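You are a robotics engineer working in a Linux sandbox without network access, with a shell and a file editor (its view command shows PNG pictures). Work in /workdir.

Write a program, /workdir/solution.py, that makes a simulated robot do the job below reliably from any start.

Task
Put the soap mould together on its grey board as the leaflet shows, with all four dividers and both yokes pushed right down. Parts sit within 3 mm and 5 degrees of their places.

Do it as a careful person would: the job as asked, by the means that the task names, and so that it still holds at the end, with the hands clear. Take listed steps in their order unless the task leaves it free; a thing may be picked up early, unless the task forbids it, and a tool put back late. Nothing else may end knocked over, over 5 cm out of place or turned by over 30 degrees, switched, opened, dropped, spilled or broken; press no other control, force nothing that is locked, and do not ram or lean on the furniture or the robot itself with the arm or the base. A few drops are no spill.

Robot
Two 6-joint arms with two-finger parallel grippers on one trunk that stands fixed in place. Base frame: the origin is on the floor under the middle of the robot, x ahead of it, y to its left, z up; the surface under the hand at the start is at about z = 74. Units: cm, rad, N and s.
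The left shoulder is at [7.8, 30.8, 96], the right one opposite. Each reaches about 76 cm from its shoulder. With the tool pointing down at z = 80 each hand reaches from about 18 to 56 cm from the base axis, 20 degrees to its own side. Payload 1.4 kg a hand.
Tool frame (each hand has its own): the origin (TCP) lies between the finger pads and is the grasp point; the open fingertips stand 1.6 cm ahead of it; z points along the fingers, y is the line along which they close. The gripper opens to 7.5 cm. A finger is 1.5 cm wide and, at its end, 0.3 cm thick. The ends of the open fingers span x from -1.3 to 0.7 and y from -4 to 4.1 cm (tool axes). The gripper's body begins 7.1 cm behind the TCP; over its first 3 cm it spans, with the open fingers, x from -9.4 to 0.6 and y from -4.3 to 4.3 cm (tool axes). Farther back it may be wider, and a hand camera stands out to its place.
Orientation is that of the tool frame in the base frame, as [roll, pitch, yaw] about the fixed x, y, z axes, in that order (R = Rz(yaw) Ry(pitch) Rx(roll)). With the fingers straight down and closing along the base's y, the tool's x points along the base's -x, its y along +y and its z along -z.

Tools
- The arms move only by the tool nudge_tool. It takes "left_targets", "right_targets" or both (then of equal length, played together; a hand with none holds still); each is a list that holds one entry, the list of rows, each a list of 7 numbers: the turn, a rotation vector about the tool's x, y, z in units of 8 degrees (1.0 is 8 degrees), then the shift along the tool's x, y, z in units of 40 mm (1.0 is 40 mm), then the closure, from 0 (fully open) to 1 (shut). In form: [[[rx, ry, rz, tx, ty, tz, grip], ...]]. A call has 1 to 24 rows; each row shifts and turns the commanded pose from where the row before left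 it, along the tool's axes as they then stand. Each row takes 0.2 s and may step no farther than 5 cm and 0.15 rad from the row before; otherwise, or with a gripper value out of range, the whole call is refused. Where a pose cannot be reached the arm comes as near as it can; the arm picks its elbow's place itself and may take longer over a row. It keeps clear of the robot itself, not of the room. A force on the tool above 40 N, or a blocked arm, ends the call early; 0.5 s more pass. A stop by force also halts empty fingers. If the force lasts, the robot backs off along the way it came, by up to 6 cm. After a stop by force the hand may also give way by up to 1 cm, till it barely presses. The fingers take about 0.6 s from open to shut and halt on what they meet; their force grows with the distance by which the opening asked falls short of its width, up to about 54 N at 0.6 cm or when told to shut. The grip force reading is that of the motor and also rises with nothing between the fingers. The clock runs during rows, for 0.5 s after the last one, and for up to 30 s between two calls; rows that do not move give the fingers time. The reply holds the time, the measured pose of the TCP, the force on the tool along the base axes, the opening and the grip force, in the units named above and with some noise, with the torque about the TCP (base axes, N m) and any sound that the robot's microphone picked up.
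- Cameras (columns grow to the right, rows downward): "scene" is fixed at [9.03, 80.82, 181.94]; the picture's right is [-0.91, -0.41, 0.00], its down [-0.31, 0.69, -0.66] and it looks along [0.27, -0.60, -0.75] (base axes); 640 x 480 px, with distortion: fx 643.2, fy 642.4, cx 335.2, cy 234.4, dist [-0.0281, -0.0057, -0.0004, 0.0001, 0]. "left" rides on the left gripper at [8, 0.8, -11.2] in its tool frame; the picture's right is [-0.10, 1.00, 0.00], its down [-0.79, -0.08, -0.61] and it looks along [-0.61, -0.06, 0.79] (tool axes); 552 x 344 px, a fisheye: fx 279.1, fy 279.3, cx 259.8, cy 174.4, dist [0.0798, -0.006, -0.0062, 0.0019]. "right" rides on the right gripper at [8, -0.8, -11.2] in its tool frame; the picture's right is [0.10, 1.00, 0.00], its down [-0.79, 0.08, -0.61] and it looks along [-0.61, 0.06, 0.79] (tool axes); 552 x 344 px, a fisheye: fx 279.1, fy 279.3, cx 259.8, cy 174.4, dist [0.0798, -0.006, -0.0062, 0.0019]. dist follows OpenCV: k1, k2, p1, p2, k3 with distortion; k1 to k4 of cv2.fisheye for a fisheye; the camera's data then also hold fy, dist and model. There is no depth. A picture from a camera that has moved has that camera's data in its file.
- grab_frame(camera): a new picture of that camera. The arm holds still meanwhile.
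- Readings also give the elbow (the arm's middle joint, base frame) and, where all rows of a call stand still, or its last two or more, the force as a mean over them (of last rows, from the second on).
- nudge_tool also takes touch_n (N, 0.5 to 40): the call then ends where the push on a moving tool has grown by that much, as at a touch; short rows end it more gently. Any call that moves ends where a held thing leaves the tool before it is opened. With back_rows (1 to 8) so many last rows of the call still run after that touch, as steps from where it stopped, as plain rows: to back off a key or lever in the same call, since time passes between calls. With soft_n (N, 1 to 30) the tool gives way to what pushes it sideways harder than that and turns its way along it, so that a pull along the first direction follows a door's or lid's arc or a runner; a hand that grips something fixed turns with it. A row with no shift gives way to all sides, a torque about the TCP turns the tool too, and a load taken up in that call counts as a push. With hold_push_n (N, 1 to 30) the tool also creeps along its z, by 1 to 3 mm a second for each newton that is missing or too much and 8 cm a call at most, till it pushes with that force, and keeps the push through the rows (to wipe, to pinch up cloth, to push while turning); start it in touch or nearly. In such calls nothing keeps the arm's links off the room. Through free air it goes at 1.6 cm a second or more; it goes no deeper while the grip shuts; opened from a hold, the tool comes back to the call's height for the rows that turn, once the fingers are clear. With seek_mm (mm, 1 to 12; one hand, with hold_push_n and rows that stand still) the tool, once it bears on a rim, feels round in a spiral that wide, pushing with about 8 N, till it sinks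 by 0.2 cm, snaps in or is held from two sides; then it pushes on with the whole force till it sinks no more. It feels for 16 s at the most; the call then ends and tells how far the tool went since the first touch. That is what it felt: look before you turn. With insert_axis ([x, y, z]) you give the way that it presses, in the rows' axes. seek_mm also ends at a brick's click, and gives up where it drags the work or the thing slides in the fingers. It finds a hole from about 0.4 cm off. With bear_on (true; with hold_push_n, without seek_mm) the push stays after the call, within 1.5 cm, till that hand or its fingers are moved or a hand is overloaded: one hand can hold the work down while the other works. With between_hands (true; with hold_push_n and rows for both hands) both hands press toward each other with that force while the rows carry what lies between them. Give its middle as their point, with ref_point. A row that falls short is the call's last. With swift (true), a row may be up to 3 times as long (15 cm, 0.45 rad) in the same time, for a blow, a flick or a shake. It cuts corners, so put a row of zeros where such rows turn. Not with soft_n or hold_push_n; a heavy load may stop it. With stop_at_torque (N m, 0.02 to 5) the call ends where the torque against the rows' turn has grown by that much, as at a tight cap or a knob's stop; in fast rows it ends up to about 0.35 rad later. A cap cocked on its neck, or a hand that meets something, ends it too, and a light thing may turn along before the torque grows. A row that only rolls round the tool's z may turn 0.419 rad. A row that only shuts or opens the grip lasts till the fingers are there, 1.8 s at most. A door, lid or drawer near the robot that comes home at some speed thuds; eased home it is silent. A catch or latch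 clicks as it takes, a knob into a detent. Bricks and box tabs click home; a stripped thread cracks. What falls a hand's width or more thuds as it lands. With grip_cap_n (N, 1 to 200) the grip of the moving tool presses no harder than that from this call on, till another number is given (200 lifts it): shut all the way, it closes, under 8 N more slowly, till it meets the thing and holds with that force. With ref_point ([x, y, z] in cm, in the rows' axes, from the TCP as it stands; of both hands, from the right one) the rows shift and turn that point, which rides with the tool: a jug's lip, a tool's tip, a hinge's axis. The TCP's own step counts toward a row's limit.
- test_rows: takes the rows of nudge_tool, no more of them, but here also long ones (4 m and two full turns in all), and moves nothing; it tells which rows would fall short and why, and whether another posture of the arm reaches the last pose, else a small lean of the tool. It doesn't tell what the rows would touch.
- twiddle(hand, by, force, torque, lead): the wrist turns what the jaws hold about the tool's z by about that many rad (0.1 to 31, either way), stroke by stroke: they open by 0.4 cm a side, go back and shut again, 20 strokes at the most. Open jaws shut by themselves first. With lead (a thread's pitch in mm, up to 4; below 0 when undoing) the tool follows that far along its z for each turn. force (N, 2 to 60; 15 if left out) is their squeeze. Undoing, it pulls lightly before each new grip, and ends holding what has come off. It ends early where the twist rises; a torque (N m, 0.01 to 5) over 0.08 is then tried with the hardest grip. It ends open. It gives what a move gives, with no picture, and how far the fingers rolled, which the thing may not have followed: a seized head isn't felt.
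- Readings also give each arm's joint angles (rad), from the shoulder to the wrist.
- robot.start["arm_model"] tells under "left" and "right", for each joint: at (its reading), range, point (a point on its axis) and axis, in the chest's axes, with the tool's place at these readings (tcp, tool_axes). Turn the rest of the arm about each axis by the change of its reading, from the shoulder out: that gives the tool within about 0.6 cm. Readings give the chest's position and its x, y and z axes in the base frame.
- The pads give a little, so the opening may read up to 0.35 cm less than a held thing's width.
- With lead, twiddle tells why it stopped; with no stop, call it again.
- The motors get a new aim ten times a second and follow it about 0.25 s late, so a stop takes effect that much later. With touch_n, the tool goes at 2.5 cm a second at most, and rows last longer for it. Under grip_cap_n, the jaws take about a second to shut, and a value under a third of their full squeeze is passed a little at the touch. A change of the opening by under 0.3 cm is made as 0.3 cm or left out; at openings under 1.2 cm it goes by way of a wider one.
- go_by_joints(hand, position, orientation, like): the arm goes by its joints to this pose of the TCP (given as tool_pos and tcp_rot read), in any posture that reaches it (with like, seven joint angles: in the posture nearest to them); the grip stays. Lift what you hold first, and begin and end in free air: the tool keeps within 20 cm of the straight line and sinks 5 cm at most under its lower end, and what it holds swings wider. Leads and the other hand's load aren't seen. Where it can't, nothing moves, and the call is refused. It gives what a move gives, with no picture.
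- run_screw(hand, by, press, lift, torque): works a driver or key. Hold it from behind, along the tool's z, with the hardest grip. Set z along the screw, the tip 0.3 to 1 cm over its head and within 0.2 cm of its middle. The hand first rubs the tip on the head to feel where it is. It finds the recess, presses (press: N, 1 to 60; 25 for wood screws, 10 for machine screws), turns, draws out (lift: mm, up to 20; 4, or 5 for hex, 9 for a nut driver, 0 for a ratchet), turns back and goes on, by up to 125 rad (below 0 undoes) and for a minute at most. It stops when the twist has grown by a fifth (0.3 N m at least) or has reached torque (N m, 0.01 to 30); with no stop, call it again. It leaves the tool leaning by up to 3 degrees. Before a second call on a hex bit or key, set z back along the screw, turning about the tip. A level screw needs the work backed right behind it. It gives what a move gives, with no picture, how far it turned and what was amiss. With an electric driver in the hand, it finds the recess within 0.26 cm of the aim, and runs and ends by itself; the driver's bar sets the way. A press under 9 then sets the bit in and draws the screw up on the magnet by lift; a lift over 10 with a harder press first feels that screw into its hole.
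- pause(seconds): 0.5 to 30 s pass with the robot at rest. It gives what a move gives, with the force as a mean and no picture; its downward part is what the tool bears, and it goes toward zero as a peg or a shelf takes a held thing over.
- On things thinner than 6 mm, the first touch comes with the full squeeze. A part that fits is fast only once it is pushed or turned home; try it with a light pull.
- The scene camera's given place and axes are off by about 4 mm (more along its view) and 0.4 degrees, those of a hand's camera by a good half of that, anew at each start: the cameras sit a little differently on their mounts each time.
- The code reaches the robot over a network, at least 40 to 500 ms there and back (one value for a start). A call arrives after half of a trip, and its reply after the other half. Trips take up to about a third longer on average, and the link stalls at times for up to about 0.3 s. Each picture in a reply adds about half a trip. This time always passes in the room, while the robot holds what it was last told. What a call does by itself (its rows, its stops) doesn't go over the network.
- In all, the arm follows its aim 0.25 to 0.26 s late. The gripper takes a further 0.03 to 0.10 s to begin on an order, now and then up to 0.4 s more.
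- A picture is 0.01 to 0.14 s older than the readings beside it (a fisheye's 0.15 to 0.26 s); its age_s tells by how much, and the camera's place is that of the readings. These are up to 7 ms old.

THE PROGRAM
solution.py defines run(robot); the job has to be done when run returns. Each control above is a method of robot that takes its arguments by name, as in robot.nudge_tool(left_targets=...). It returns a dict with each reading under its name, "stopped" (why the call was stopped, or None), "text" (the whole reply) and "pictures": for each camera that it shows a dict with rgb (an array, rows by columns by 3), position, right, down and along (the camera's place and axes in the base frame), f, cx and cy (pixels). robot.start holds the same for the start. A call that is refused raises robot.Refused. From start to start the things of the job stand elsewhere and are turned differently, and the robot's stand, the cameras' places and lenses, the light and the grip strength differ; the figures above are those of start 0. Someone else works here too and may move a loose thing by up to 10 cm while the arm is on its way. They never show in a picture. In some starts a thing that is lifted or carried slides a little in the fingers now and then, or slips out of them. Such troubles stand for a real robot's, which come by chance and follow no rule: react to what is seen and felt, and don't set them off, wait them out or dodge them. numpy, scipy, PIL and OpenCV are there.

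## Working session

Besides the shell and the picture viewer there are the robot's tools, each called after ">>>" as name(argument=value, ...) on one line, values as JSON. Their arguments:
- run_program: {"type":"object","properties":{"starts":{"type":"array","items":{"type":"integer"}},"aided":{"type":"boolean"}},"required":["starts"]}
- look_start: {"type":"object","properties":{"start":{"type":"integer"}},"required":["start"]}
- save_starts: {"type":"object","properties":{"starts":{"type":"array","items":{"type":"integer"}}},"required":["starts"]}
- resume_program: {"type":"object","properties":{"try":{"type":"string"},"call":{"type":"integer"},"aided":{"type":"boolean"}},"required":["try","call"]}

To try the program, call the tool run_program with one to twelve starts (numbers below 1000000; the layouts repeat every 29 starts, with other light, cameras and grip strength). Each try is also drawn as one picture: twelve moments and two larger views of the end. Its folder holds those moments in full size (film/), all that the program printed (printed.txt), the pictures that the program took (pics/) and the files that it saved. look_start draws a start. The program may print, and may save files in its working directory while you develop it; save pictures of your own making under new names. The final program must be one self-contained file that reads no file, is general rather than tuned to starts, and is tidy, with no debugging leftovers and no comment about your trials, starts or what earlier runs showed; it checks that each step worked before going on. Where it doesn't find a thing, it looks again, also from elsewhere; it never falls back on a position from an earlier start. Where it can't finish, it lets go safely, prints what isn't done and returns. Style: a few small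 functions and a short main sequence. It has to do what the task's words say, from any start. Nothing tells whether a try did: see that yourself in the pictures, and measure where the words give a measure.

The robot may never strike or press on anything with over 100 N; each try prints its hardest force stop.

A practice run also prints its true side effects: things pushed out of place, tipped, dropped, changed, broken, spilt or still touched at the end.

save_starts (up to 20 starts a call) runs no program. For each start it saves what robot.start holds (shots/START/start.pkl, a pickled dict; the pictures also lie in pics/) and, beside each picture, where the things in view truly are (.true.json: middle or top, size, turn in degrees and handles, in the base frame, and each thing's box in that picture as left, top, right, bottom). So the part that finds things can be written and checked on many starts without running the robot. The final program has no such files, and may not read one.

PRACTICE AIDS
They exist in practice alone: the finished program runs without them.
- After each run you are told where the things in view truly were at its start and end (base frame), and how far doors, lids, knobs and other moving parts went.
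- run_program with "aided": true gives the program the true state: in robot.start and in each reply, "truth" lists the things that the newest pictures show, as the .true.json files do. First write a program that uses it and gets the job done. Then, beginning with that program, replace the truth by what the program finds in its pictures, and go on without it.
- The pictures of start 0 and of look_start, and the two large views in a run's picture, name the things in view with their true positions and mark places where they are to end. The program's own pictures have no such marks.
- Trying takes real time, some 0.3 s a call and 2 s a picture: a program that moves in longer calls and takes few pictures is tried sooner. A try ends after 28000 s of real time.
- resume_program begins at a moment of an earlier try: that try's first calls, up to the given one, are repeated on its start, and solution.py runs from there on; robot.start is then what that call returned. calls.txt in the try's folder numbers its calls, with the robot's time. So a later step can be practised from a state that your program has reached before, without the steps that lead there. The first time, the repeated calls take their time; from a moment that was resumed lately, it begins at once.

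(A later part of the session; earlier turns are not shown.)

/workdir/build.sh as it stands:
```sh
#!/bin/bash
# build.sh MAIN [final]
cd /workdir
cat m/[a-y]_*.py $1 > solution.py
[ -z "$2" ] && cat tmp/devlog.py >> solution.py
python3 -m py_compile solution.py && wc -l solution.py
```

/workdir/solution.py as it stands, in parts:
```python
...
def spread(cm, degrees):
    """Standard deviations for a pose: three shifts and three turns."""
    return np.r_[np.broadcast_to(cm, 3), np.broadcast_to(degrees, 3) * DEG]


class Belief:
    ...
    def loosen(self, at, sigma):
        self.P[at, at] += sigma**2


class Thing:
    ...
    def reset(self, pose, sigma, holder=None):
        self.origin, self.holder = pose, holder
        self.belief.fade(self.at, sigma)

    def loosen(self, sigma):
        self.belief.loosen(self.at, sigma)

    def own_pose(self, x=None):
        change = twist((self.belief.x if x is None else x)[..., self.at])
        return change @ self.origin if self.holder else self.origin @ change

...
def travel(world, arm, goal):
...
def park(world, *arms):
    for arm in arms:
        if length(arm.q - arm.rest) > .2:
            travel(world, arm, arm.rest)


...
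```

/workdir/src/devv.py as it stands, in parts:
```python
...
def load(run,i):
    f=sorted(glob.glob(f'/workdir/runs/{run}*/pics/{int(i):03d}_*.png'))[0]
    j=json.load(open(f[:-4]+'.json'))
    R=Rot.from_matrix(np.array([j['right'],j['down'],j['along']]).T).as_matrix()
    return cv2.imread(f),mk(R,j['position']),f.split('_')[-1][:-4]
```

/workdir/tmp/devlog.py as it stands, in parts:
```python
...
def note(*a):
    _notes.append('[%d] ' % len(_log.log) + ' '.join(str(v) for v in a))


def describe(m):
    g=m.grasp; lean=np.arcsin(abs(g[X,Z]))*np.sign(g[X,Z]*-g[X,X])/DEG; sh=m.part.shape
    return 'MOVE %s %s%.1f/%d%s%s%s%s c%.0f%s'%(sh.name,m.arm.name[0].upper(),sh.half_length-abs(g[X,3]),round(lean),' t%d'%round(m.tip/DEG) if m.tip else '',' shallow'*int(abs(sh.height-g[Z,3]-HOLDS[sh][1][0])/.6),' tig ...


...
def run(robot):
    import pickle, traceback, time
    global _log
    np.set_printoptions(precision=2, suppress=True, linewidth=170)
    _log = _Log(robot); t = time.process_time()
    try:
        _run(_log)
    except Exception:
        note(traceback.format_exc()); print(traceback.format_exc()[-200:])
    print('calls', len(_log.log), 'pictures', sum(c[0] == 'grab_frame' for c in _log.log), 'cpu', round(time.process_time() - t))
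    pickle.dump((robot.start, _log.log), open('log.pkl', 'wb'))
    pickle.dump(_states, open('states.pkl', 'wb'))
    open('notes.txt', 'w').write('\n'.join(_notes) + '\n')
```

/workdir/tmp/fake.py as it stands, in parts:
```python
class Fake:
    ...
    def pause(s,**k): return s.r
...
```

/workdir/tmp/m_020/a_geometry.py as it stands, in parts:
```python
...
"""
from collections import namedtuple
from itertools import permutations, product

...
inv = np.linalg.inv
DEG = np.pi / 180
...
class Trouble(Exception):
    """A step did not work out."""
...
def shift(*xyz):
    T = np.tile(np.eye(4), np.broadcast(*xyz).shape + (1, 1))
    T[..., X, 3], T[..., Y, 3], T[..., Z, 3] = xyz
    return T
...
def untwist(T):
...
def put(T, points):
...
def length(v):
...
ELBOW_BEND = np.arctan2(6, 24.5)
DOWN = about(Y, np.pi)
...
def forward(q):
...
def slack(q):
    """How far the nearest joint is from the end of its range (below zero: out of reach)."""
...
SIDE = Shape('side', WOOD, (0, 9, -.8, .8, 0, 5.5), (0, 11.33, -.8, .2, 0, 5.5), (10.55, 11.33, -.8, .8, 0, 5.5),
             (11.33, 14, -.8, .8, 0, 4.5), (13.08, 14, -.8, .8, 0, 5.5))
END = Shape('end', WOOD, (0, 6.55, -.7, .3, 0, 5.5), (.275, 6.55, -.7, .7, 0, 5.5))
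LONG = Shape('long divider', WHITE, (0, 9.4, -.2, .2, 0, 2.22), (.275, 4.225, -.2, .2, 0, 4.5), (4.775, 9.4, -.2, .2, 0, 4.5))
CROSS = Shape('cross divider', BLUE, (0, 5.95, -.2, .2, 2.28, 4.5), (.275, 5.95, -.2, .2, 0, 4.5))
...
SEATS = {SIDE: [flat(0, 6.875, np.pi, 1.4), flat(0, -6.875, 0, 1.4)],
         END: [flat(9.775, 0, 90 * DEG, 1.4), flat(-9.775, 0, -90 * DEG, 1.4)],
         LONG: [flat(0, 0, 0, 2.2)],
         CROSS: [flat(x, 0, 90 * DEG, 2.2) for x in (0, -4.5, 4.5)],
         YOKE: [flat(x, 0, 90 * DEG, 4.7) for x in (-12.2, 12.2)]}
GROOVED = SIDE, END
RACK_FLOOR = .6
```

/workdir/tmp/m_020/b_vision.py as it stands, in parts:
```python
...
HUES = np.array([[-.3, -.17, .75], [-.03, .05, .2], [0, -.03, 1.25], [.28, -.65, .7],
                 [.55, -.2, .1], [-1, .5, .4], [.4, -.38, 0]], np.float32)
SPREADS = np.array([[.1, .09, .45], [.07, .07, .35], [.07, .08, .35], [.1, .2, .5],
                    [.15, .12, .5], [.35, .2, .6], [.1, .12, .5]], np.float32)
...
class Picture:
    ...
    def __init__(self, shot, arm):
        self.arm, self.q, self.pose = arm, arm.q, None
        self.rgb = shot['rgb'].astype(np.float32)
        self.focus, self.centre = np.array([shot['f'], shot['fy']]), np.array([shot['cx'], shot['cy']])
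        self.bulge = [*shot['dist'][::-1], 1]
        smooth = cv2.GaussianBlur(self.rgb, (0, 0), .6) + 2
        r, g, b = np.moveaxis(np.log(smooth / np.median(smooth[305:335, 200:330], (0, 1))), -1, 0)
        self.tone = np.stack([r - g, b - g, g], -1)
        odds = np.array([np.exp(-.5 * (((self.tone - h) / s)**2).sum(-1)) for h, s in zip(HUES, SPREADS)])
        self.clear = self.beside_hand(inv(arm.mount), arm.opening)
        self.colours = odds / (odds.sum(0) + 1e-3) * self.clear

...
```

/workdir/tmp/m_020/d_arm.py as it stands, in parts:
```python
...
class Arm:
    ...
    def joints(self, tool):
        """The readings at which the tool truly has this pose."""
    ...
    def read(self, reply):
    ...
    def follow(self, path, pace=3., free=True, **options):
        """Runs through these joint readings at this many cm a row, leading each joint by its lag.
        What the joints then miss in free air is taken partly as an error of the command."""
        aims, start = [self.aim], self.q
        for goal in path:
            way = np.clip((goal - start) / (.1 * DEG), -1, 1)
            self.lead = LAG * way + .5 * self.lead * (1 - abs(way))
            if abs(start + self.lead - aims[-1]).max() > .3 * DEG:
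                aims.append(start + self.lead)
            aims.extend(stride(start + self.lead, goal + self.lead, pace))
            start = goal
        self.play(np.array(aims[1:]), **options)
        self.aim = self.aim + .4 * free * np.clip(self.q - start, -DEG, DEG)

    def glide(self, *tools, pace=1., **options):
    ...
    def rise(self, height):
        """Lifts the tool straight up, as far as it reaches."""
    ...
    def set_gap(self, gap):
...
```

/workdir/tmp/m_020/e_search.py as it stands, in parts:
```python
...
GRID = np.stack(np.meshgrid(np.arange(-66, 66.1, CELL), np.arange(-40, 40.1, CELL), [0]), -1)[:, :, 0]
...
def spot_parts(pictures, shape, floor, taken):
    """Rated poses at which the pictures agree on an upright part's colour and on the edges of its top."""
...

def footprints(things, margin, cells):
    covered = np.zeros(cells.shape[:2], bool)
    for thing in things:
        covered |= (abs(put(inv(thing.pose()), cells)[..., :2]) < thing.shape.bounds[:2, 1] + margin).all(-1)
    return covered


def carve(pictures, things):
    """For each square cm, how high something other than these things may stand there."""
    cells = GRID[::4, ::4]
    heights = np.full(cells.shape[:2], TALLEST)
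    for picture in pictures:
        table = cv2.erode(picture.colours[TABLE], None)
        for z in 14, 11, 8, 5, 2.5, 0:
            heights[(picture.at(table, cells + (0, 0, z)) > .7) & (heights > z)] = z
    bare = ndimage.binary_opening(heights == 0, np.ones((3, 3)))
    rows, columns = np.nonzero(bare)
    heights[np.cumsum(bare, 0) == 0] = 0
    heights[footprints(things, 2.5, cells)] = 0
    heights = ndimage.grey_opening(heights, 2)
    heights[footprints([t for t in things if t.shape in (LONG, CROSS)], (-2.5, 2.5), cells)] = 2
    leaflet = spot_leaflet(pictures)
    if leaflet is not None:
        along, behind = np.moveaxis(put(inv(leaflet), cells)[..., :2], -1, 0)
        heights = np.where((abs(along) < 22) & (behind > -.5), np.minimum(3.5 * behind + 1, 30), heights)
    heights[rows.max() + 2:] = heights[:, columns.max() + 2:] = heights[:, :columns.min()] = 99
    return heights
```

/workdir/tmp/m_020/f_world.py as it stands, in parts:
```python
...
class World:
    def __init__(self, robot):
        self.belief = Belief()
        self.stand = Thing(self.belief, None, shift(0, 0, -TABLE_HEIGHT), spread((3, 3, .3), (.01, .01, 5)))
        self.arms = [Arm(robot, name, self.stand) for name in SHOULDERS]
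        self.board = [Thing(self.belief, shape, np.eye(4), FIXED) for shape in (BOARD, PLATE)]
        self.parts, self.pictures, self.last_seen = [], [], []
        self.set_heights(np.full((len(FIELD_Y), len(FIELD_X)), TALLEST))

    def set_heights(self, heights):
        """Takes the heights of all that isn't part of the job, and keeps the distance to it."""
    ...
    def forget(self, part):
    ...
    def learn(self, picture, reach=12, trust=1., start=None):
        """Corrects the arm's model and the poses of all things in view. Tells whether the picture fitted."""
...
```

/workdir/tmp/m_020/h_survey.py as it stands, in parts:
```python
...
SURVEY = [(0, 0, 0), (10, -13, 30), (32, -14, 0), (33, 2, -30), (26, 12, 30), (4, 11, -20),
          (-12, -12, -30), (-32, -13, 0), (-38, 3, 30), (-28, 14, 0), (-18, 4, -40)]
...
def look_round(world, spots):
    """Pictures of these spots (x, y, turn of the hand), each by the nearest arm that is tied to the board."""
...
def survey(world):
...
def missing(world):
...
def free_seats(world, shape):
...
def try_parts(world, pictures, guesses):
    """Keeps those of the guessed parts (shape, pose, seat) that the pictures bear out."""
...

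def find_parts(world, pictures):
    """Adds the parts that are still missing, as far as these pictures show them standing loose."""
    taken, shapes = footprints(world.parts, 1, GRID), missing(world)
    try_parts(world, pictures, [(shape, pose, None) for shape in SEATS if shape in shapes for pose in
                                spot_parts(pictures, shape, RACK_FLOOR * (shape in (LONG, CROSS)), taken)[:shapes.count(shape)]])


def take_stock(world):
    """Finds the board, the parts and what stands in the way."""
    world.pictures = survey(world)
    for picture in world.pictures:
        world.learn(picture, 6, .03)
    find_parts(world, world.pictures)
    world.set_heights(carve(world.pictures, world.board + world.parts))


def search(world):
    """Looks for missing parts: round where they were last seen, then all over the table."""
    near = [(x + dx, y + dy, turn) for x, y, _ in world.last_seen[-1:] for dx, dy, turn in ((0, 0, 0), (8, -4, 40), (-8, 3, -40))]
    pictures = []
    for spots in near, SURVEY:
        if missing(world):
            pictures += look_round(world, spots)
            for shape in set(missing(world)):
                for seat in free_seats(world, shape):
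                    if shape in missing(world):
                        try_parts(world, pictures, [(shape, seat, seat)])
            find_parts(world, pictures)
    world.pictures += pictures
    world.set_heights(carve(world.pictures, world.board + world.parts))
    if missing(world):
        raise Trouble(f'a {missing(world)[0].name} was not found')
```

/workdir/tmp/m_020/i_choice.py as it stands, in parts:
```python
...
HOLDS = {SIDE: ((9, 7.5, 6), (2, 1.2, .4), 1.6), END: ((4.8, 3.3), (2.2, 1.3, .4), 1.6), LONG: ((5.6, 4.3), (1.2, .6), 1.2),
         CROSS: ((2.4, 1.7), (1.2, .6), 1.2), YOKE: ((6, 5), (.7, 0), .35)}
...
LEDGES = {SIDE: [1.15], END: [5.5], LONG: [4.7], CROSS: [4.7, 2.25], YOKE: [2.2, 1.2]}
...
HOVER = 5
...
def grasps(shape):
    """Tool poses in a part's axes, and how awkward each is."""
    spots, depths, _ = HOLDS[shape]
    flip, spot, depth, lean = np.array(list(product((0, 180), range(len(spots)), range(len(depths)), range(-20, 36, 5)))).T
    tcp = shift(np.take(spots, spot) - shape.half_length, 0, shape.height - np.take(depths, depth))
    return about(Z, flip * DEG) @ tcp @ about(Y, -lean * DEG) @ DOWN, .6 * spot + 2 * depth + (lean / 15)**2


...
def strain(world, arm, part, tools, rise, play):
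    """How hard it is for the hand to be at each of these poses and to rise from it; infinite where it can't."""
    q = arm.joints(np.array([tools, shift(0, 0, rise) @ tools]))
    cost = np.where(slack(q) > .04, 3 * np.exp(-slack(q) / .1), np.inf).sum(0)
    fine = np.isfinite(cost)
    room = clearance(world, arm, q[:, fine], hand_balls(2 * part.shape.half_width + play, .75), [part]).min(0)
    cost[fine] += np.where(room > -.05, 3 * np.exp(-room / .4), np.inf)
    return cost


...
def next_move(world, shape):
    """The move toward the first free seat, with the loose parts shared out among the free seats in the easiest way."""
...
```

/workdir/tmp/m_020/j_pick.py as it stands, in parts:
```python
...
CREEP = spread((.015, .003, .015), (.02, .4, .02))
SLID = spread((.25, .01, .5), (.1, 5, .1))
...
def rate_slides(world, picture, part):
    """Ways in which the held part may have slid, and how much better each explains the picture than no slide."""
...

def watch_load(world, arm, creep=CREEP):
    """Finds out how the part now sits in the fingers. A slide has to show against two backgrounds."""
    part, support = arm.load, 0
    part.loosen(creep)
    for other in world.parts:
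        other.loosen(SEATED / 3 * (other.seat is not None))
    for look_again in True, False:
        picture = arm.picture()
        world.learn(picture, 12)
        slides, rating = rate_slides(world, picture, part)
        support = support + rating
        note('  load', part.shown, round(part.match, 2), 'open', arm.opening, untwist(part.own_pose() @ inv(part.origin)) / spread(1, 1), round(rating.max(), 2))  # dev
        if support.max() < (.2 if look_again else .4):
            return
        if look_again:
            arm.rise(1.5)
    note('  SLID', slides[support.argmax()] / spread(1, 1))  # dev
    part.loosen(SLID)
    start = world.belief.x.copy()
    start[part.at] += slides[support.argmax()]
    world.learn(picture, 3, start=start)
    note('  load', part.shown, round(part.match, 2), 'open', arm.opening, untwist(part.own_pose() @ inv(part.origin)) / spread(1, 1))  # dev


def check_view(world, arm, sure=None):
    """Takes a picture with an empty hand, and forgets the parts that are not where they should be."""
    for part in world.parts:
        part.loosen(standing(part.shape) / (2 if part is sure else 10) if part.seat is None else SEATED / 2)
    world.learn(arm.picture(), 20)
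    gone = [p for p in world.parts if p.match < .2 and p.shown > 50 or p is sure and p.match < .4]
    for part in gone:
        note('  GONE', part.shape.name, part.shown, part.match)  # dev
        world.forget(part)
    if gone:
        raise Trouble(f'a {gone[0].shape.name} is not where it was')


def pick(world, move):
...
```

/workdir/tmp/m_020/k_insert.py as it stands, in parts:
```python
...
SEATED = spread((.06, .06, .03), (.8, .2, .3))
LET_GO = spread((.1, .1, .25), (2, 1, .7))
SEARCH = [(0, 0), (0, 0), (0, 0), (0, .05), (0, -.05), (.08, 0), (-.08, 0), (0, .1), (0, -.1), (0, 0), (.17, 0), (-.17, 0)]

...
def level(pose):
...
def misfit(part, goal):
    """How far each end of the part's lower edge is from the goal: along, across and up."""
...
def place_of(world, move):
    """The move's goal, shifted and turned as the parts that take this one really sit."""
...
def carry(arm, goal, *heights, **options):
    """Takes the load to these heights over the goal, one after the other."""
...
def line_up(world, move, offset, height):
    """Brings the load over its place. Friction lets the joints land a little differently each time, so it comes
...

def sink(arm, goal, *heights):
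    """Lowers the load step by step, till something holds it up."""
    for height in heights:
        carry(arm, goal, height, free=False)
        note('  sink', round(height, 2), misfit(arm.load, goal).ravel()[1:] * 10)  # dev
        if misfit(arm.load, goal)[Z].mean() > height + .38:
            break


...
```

```bash
cd /workdir; python3 - <<'E'
import re
def sub(f,a,b,n=1):
    s=open(f).read(); assert s.count(a)>=1,(f,a); open(f,'w').write(s.replace(a,b) if n==0 else s.replace(a,b,n))
# pictures: less memory
sub('m/b_vision.py',"""        self.tone = np.stack([r - g, b - g, g], -1)
        odds = np.array([np.exp(-.5 * (((self.tone - h) / s)**2).sum(-1)) for h, s in zip(HUES, SPREADS)])""",
"""        tone = np.stack([r - g, b - g, g], -1)
        odds = np.array([np.exp(-.5 * (((tone - h) / s)**2).sum(-1)) for h, s in zip(HUES, SPREADS)])""")
sub('m/d_arm.py',"""        self.aim = self.aim + .4 * free * np.clip(self.q - start, -DEG, DEG)
""","""        miss = untwist(inv(forward(start)) @ forward(self.q)) / spread(.6, 1.2)
        self.aim = self.aim + .4 * free * (self.q - start) / max(1, length(miss))
""")
sub('m/f_world.py',"self.parts, self.pictures, self.last_seen = [], [], []","self.parts, self.last_seen = [], []")
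s=open('m/h_survey.py').read()
s=s[:s.index('def find_parts')]+'''def find_parts(world, pictures):
    """Adds the parts that are still missing, as far as these pictures show them standing loose."""
    guesses, taken = [], [(p.shape, p.pose()) for p in world.parts]
    for shape, count in Counter(missing(world)).items():
        poses = spot_parts(pictures, shape, RACK_FLOOR * (shape in DIVIDERS), footprints(taken, 1, GRID))[:count]
        guesses += [(shape, pose, None) for pose in poses]
        taken += [(shape, pose) for pose in poses if shape in GROOVED]
    try_parts(world, pictures, guesses)


def take_stock(world):
    """Finds the board, the parts and what stands in the way."""
    pictures = survey(world)
    for picture in pictures:
        world.learn(picture, 6, .03)
    find_parts(world, pictures)
    world.set_heights(carve(pictures, [(t.shape, t.pose()) for t in world.board + world.parts]))


def search(world):
    """Looks for missing parts: round where they were last seen, then all over the table."""
    near = [(x + dx, y + dy, turn) for x, y, _ in world.last_seen[-1:]
            for dx, dy, turn in ((0, 0, 0), (8, -4, 40), (-8, 3, -40))]
    pictures, known = [], list(world.parts)
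    for spots in near, SURVEY:
        if missing(world):
            pictures += look_round(world, spots)
            for shape, seat in [(shape, seat) for shape in SEATS for seat in free_seats(world, shape)]:
                if shape in missing(world):
                    try_parts(world, pictures, [(shape, seat, seat)])
            find_parts(world, pictures)
    found = [(p.shape, p.pose()) for p in world.parts if p not in known and p.shape not in DIVIDERS]
    world.set_heights(np.where(footprints(found, 2.5, GRID[::4, ::4]), 0, world.heights))
    if missing(world):
        raise Trouble(f'the search did not find every {missing(world)[0].name}')
'''
s=s.replace("shape in (LONG, CROSS)","shape in DIVIDERS")
open('m/h_survey.py','w').write(s)
sub('m/a_geometry.py',"GROOVED = SIDE, END\n","GROOVED, DIVIDERS = (SIDE, END), (LONG, CROSS)\n")
sub('m/a_geometry.py',"from collections import namedtuple","from collections import Counter, namedtuple")
sub('m/e_search.py',"""def footprints(things, margin, cells):
    covered = np.zeros(cells.shape[:2], bool)
    for thing in things:
        covered |= (abs(put(inv(thing.pose()), cells)[..., :2]) < thing.shape.bounds[:2, 1] + margin).all(-1)""",
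"""def footprints(scene, margin, cells):
    covered = np.zeros(cells.shape[:2], bool)
    for shape, pose in scene:
        covered |= (abs(put(inv(pose), cells)[..., :2]) < shape.bounds[:2, 1] + margin).all(-1)""")
sub('m/e_search.py',"def carve(pictures, things):","def carve(pictures, scene):")
sub('m/e_search.py',"other than these things may","other than this scene may")
sub('m/e_search.py',"footprints(things, 2.5, cells)","footprints(scene, 2.5, cells)")
sub('m/e_search.py',"[t for t in things if t.shape in (LONG, CROSS)]","[(s, pose) for s, pose in scene if s in DIVIDERS]")
sub('m/i_choice.py',"range(-20, 36, 5)","range(-20, 46, 5)")
sub('m/i_choice.py',"+ (lean / 15)**2","+ ((lean - 7) / 15)**2")
sub('m/i_choice.py',"""    cost = np.where(slack(q) > .04, 3 * np.exp(-slack(q) / .1), np.inf).sum(0)
""","""    stretched = np.exp(-((q[..., 2] - ELBOW_BEND) / .45)**2)
    cost = np.where(slack(q) > .04, 3 * np.exp(-slack(q) / .1) + 4 * stretched, np.inf).sum(0)
""")
s=open('m/j_pick.py').read()
a,b=s.index('def watch_load'),s.index('def check_view')
s=s[:a]+'''def refit_load(world, picture, part, slides):
    """Fits the held part anew from each of these slides, and keeps the fit that matches best."""
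    part.loosen(SLID)
    known, trials = world.belief.x, []
    for slide in slides:
        start = known.copy()
        start[part.at] += slide
        world.learn(picture, 6, 0, start)
        trials.append((part.match - .1 * length(slide[:3]), world.belief.x))
        world.belief.x = known
    world.learn(picture, 3, start=max(trials, key=lambda trial: trial[0])[1])
    note('  SLID', (world.belief.x - known)[part.at] / spread(1, 1), len(slides), part.shown, round(part.match, 2))  # dev


def watch_load(world, arm, touching=False):
    """Finds out how the part now sits in the fingers. In free air, a slide has to show against two backgrounds."""
    part, support = arm.load, 0
    part.loosen(CREEP * (3 if touching else 1))
    for other in world.parts:
        other.loosen(SEATED / 3 * (other.seat is not None))
    for needed in (.3,) if touching else (.2, .4):
        if needed == .4:
            arm.rise(1.5)
        picture = arm.picture()
        world.learn(picture, 12)
        slides, rating = rate_slides(world, picture, part)
        support, lost = support + rating, part.shown > 25 and part.match < .5
        note('  load', part.shown, round(part.match, 2), 'open', arm.opening, untwist(part.own_pose() @ inv(part.origin)) / spread(1, 1), round(rating.max(), 2))  # dev
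        if support.max() < needed and not lost:
            return
    drops = np.outer((.4, .9, 1.4, 1.9, 2.5) if lost else (), np.r_[-part.own_pose()[:3, Z], 0, 0, 0])
    refit_load(world, picture, part, [slides[support.argmax()], *drops])


'''+s[b:]
s=s.replace("f'a {gone[0].shape.name} is not where it was'","f'the {gone[0].shape.name} is not where it was'")
open('m/j_pick.py','w').write(s)
s=open('m/k_insert.py').read()
s=s[:s.index('def sink')]+'''def sink(arm, goal, heights, give):
    """Lowers the load step by step, till something holds it up by more than this."""
    for height in heights:
        carry(arm, goal, height, free=False)
        note('  sink', round(height, 2), misfit(arm.load, goal).ravel()[1:] * 10)  # dev
        if misfit(arm.load, goal)[Z].mean() > height + give:
            break


def pass_ledge(world, move, ledge):
    """Dips the load past a ledge; where it catches, lifts it and tries again, later a little aside."""
    part, arm, height = move.part, move.arm, ledge + .35 + .02 * move.part.shape.half_length
    for along, across in SEARCH:
        goal = line_up(world, move, shift(along, across, 0), height)
        sink(arm, goal, (ledge - .65, ledge - 1.3), .45)
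        watch_load(world, arm, touching=True)
        note('  DIP', ledge, misfit(part, place_of(world, move)).ravel()[1:] * 10, along, across)  # dev
        if misfit(part, goal)[Z].max() < ledge - .68:
            return
        arm.rise(max(.3, height + .15 - misfit(part, goal)[Z].min()))
    raise Trouble(f'the {part.shape.name} does not go in')


def let_go(world, arm, play, seat):
    part = arm.load
    pose = level(part.pose()) if seat is None else seat
    arm.set_gap(2 * part.shape.half_width + play)
    part.reset(pose, LET_GO)
    arm.load, part.seat = None, seat
    arm.rise(HOVER)
    check_view(world, arm, part)
    for p in world.parts:  # dev
        if p.seat is not None: note('  LEFT', p.shape.name, p.shown, round(p.match, 2), untwist(inv(p.seat) @ p.pose()) / spread(.1, 1))  # dev


def at_home(part):
    return part.seat is not None and abs(misfit(part, part.seat)).max() < .3


def confirm(world, parts):
    """Looks at these parts from several sides. Those that are not right down in their seats count as loose again."""
    pictures = look_round(world, INSPECTION)
    for part in parts:
        part.reset(part.pose(), LET_GO)
    for reach, trust in (6, .03), (3, 1):
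        for picture in pictures:
            world.learn(picture, reach, trust)
    for p in parts:  # dev
        note('  CONFIRM', p.shape.name, p.shown, round(p.match, 2), misfit(p, p.seat).ravel()[1:] * 10)  # dev
    for part in [p for p in parts if not at_home(p)][-1:]:
        part.seat = None
        raise Trouble(f'the {part.shape.name} is not right down in its place')


def insert(world, move):
    part, arm, ledges = move.part, move.arm, LEDGES[move.part.shape]
    travel(world, arm, arm.joints(shift(0, 0, ledges[0] + 1.7) @ move.goal @ inv(part.own_pose())))
    watch_load(world, arm)
    for ledge in ledges:
        if misfit(part, move.goal)[Z].max() > ledge - .68:
            pass_ledge(world, move, ledge)
    sink(arm, place_of(world, move), np.arange(-.7, ledges[-1] - 1.3, 1.3)[::-1], 1.2)
    note('  DOWN', misfit(part, move.goal).ravel()[1:] * 10)  # dev
    let_go(world, arm, HOLDS[part.shape][2], move.seat)
    if not at_home(part):
        confirm(world, [part])


def set_down(world, arm, goal):
    travel(world, arm, arm.joints(shift(0, 0, 3) @ goal @ inv(arm.load.own_pose())))
    watch_load(world, arm)
    sink(arm, goal, (1, .3, -.3), .45)
    let_go(world, arm, 2, None)
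'''
s=s.replace("SEARCH = [","INSPECTION = [(0, -3, 0), (5, 0, 40), (-5, 0, -40)]\nSEARCH = [")
open('m/k_insert.py','w').write(s)
open('m/l_main.py','w').write('''# ---------------------------------------------------------------- the job

def free_hand(world, arm, origin):
    """After trouble, puts a part that is still held back where it came from, or else down where it is."""
    arm.read(arm.robot.pause(seconds=.7))
    if arm.load and arm.opening > .15:
        with suppress(Trouble):
            arm.rise(max(0, 9 - arm.load.pose()[Z, 3]))
            set_down(world, arm, origin)
    if arm.load:
        note('DROPPED', arm.load.pose()[:3, 3], arm.opening)  # dev
        with suppress(Trouble):
            if arm.opening > .15:
                sink(arm, level(arm.load.pose()), -np.arange(1, 30), 1)
        world.forget(arm.load)
        arm.set_gap(arm.opening + 1.5)
        arm.rise(HOVER)


def advance(world):
    """Does the next step of the job. Tells whether the mould is complete."""
    if missing(world):
        search(world)
    shapes = [shape for shape in SEATS if free_seats(world, shape)]
    if not shapes:
        confirm(world, [p for shape in SEATS for p in world.parts if p.shape is shape])
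        return True
    move = next_move(world, shapes[0])
    note(describe(move))  # dev
    origin = move.part.pose()
    try:
        pick(world, move)
        if move.seat is None:
            set_down(world, move.arm, move.goal)
        else:
            insert(world, move)
    except Trouble:
        move.part.failures.append(move)
        free_hand(world, move.arm, origin)
        raise
    return False


def assemble(world):
    troubles = []
    for _ in range(40):
        try:
            if advance(world):
                return
        except Trouble as trouble:
            note('TROUBLE', trouble)  # dev
            print(f'Trying again: {trouble}.')
            troubles.append(str(trouble))
            if troubles[-3:] == 3 * troubles[-1:] and 'search' in troubles[-1] or len(troubles) > 11:
                break
    raise Trouble('still to be put in: ' + ', '.join(shape.name for shape in SEATS for _ in free_seats(world, shape)))


def run(robot):
    world = World(robot)
    try:
        take_stock(world)
        assemble(world)
        print('The mould is together.')
    except Trouble as trouble:
        print(f'Not done: {trouble}.')
    with suppress(Trouble):
        park(world, *world.arms)
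''')
sub('m/a_geometry.py',"from itertools","from contextlib import suppress\nfrom itertools")
open('build.sh','w').write('''#!/bin/bash
# build.sh [final]
cd /workdir
if [ -z "$1" ]; then cat m/[a-y]_*.py tmp/devlog.py > solution.py; else cat m/[a-y]_*.py | grep -v '# dev$' > solution.py; fi
python3 -m py_compile solution.py && wc -l solution.py
''')
E
sed -i "s/round(time.process_time() - t))/round(time.process_time() - t), 'MB', __import__('resource').getrusage(0).ru_maxrss \/\/ 1024)/" tmp/devlog.py
./build.sh; tail -c 200 m/k_insert.py | od -c | tail -3; (python3 tmp/t10.py 0 1 3 4 5 6 9 13 > tmp/o0.txt &  python3 tmp/t10.py 16 19 23 24 26 27 11 2 > tmp/o1.txt; wait); cat tmp/o0.txt tmp/o1.txt | cut -c1-220
```

```text
1436 solution.py
0000260   g   o   (   w   o   r   l   d   ,       a   r   m   ,       2
0000300   ,       N   o   n   e   )  \n
0000310
0 [0.2 0.4] sL6.0/40 in5 c12|sR9.0/25 t-10 c4|eR4.8/10 c1|eR3.3/35 shallow tight c13|yL6.0/15 shallow c4|yR6.0/10 c4 12
1 [0.2 0.4] sL6.0/35 in5 c11|sR9.0/25 c3|eR4.8/-5 t-20 c10|eR4.8/25 c2|yL6.0/10 shallow c4|yR6.0/5 shallow c4 10
3 [0.2 0.2] sL9.0/20 c4|sL9.0/5 c1|eR4.8/5 c1|eR4.8/10 c1|yL6.0/5 t-20 shallow c7|yR6.0/5 c4 11
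4 [0.2 0.4] sL7.5/45 c10|sL9.0/10 c1|eR4.8/20 t-20 c6|eR4.8/25 c3|yL6.0/10 shallow c4|yR6.0/10 shallow c4 11
5 [0.2 0.4] sL6.0/40 in5 c13|sL9.0/15 c1|eR4.8/10 c1|eR3.3/25 c3|yL6.0/15 shallow c4|yR6.0/10 shallow c4 8
6 [0.2 0.3] sR9.0/15 c4|sR9.0/5 c1|eR4.8/15 t-10 c3|no way to bring a end to its place|yR6.0/40 t10 c9|yR6.0/5 shallow c4 11
9 [0.1 0.5] sL9.0/25 c5|sL9.0/5 c1|eR4.8/-10 t-20 c11|eR3.3/20 t10 c6|yL6.0/5 shallow c4|yR6.0/5 shallow c4 12
13 [0.2 0.3] sL6.0/40 t-10 tight in3 c17|sL9.0/15 c1|eR4.8/0 c4|eR4.8/25 c2|yL6.0/15 shallow c4|yR6.0/5 shallow c4 8
16 [0.2 0.5] sL6.0/40 in5 c12|sL9.0/15 c1|eR4.8/10 c1|eR4.8/25 t10 c5|yL6.0/15 shallow c4|yR6.0/10 shallow c4 11
19 [0.2 0.4] sR6.0/30 in3 c9|sL9.0/10 c1|eR4.8/5 c2|eR4.8/25 c6|yL6.0/10 shallow c4|yR6.0/10 shallow c4 10
23 [0.2 0.5] sR9.0/15 c1|sR9.0/5 c1|eR4.8/5 t-10 c2|eR4.8/0 c1|yR5.0/35 c9|yR6.0/5 shallow c4 8
24 [0.2 0.6] sL6.0/35 in7 c13|sL9.0/15 c1|eR4.8/0 t-10 c3|eR4.8/25 c3|yL6.0/20 t20 shallow c9|yR6.0/5 shallow c4 8
26 [0.2 0.6] sL7.5/0 c3|sR9.0/5 c1|eR4.8/5 t10 c2|eR4.8/10 t10 c3|yL6.0/5 shallow c4|yR6.0/-5 t10 shallow c8 12
27 [0.2 0.3] sL7.5/45 c10|sL9.0/10 c1|eR4.8/10 c1|eR4.8/25 c3|yL6.0/10 shallow c4|yR6.0/10 shallow c4 8
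11 [0.2 0.5] sR9.0/5 t10 c3|sL9.0/0 c1|eR4.8/-15 c3|eR4.8/10 c1|yL6.0/5 shallow c4|yL6.0/20 t10 shallow c10 9
2 [0.8 0.4] sL9.0/30 c4|sL9.0/5 c1|eR4.8/5 c1|eR4.8/25 c3|yL6.0/10 shallow c4|yR6.0/5 c4 12
```

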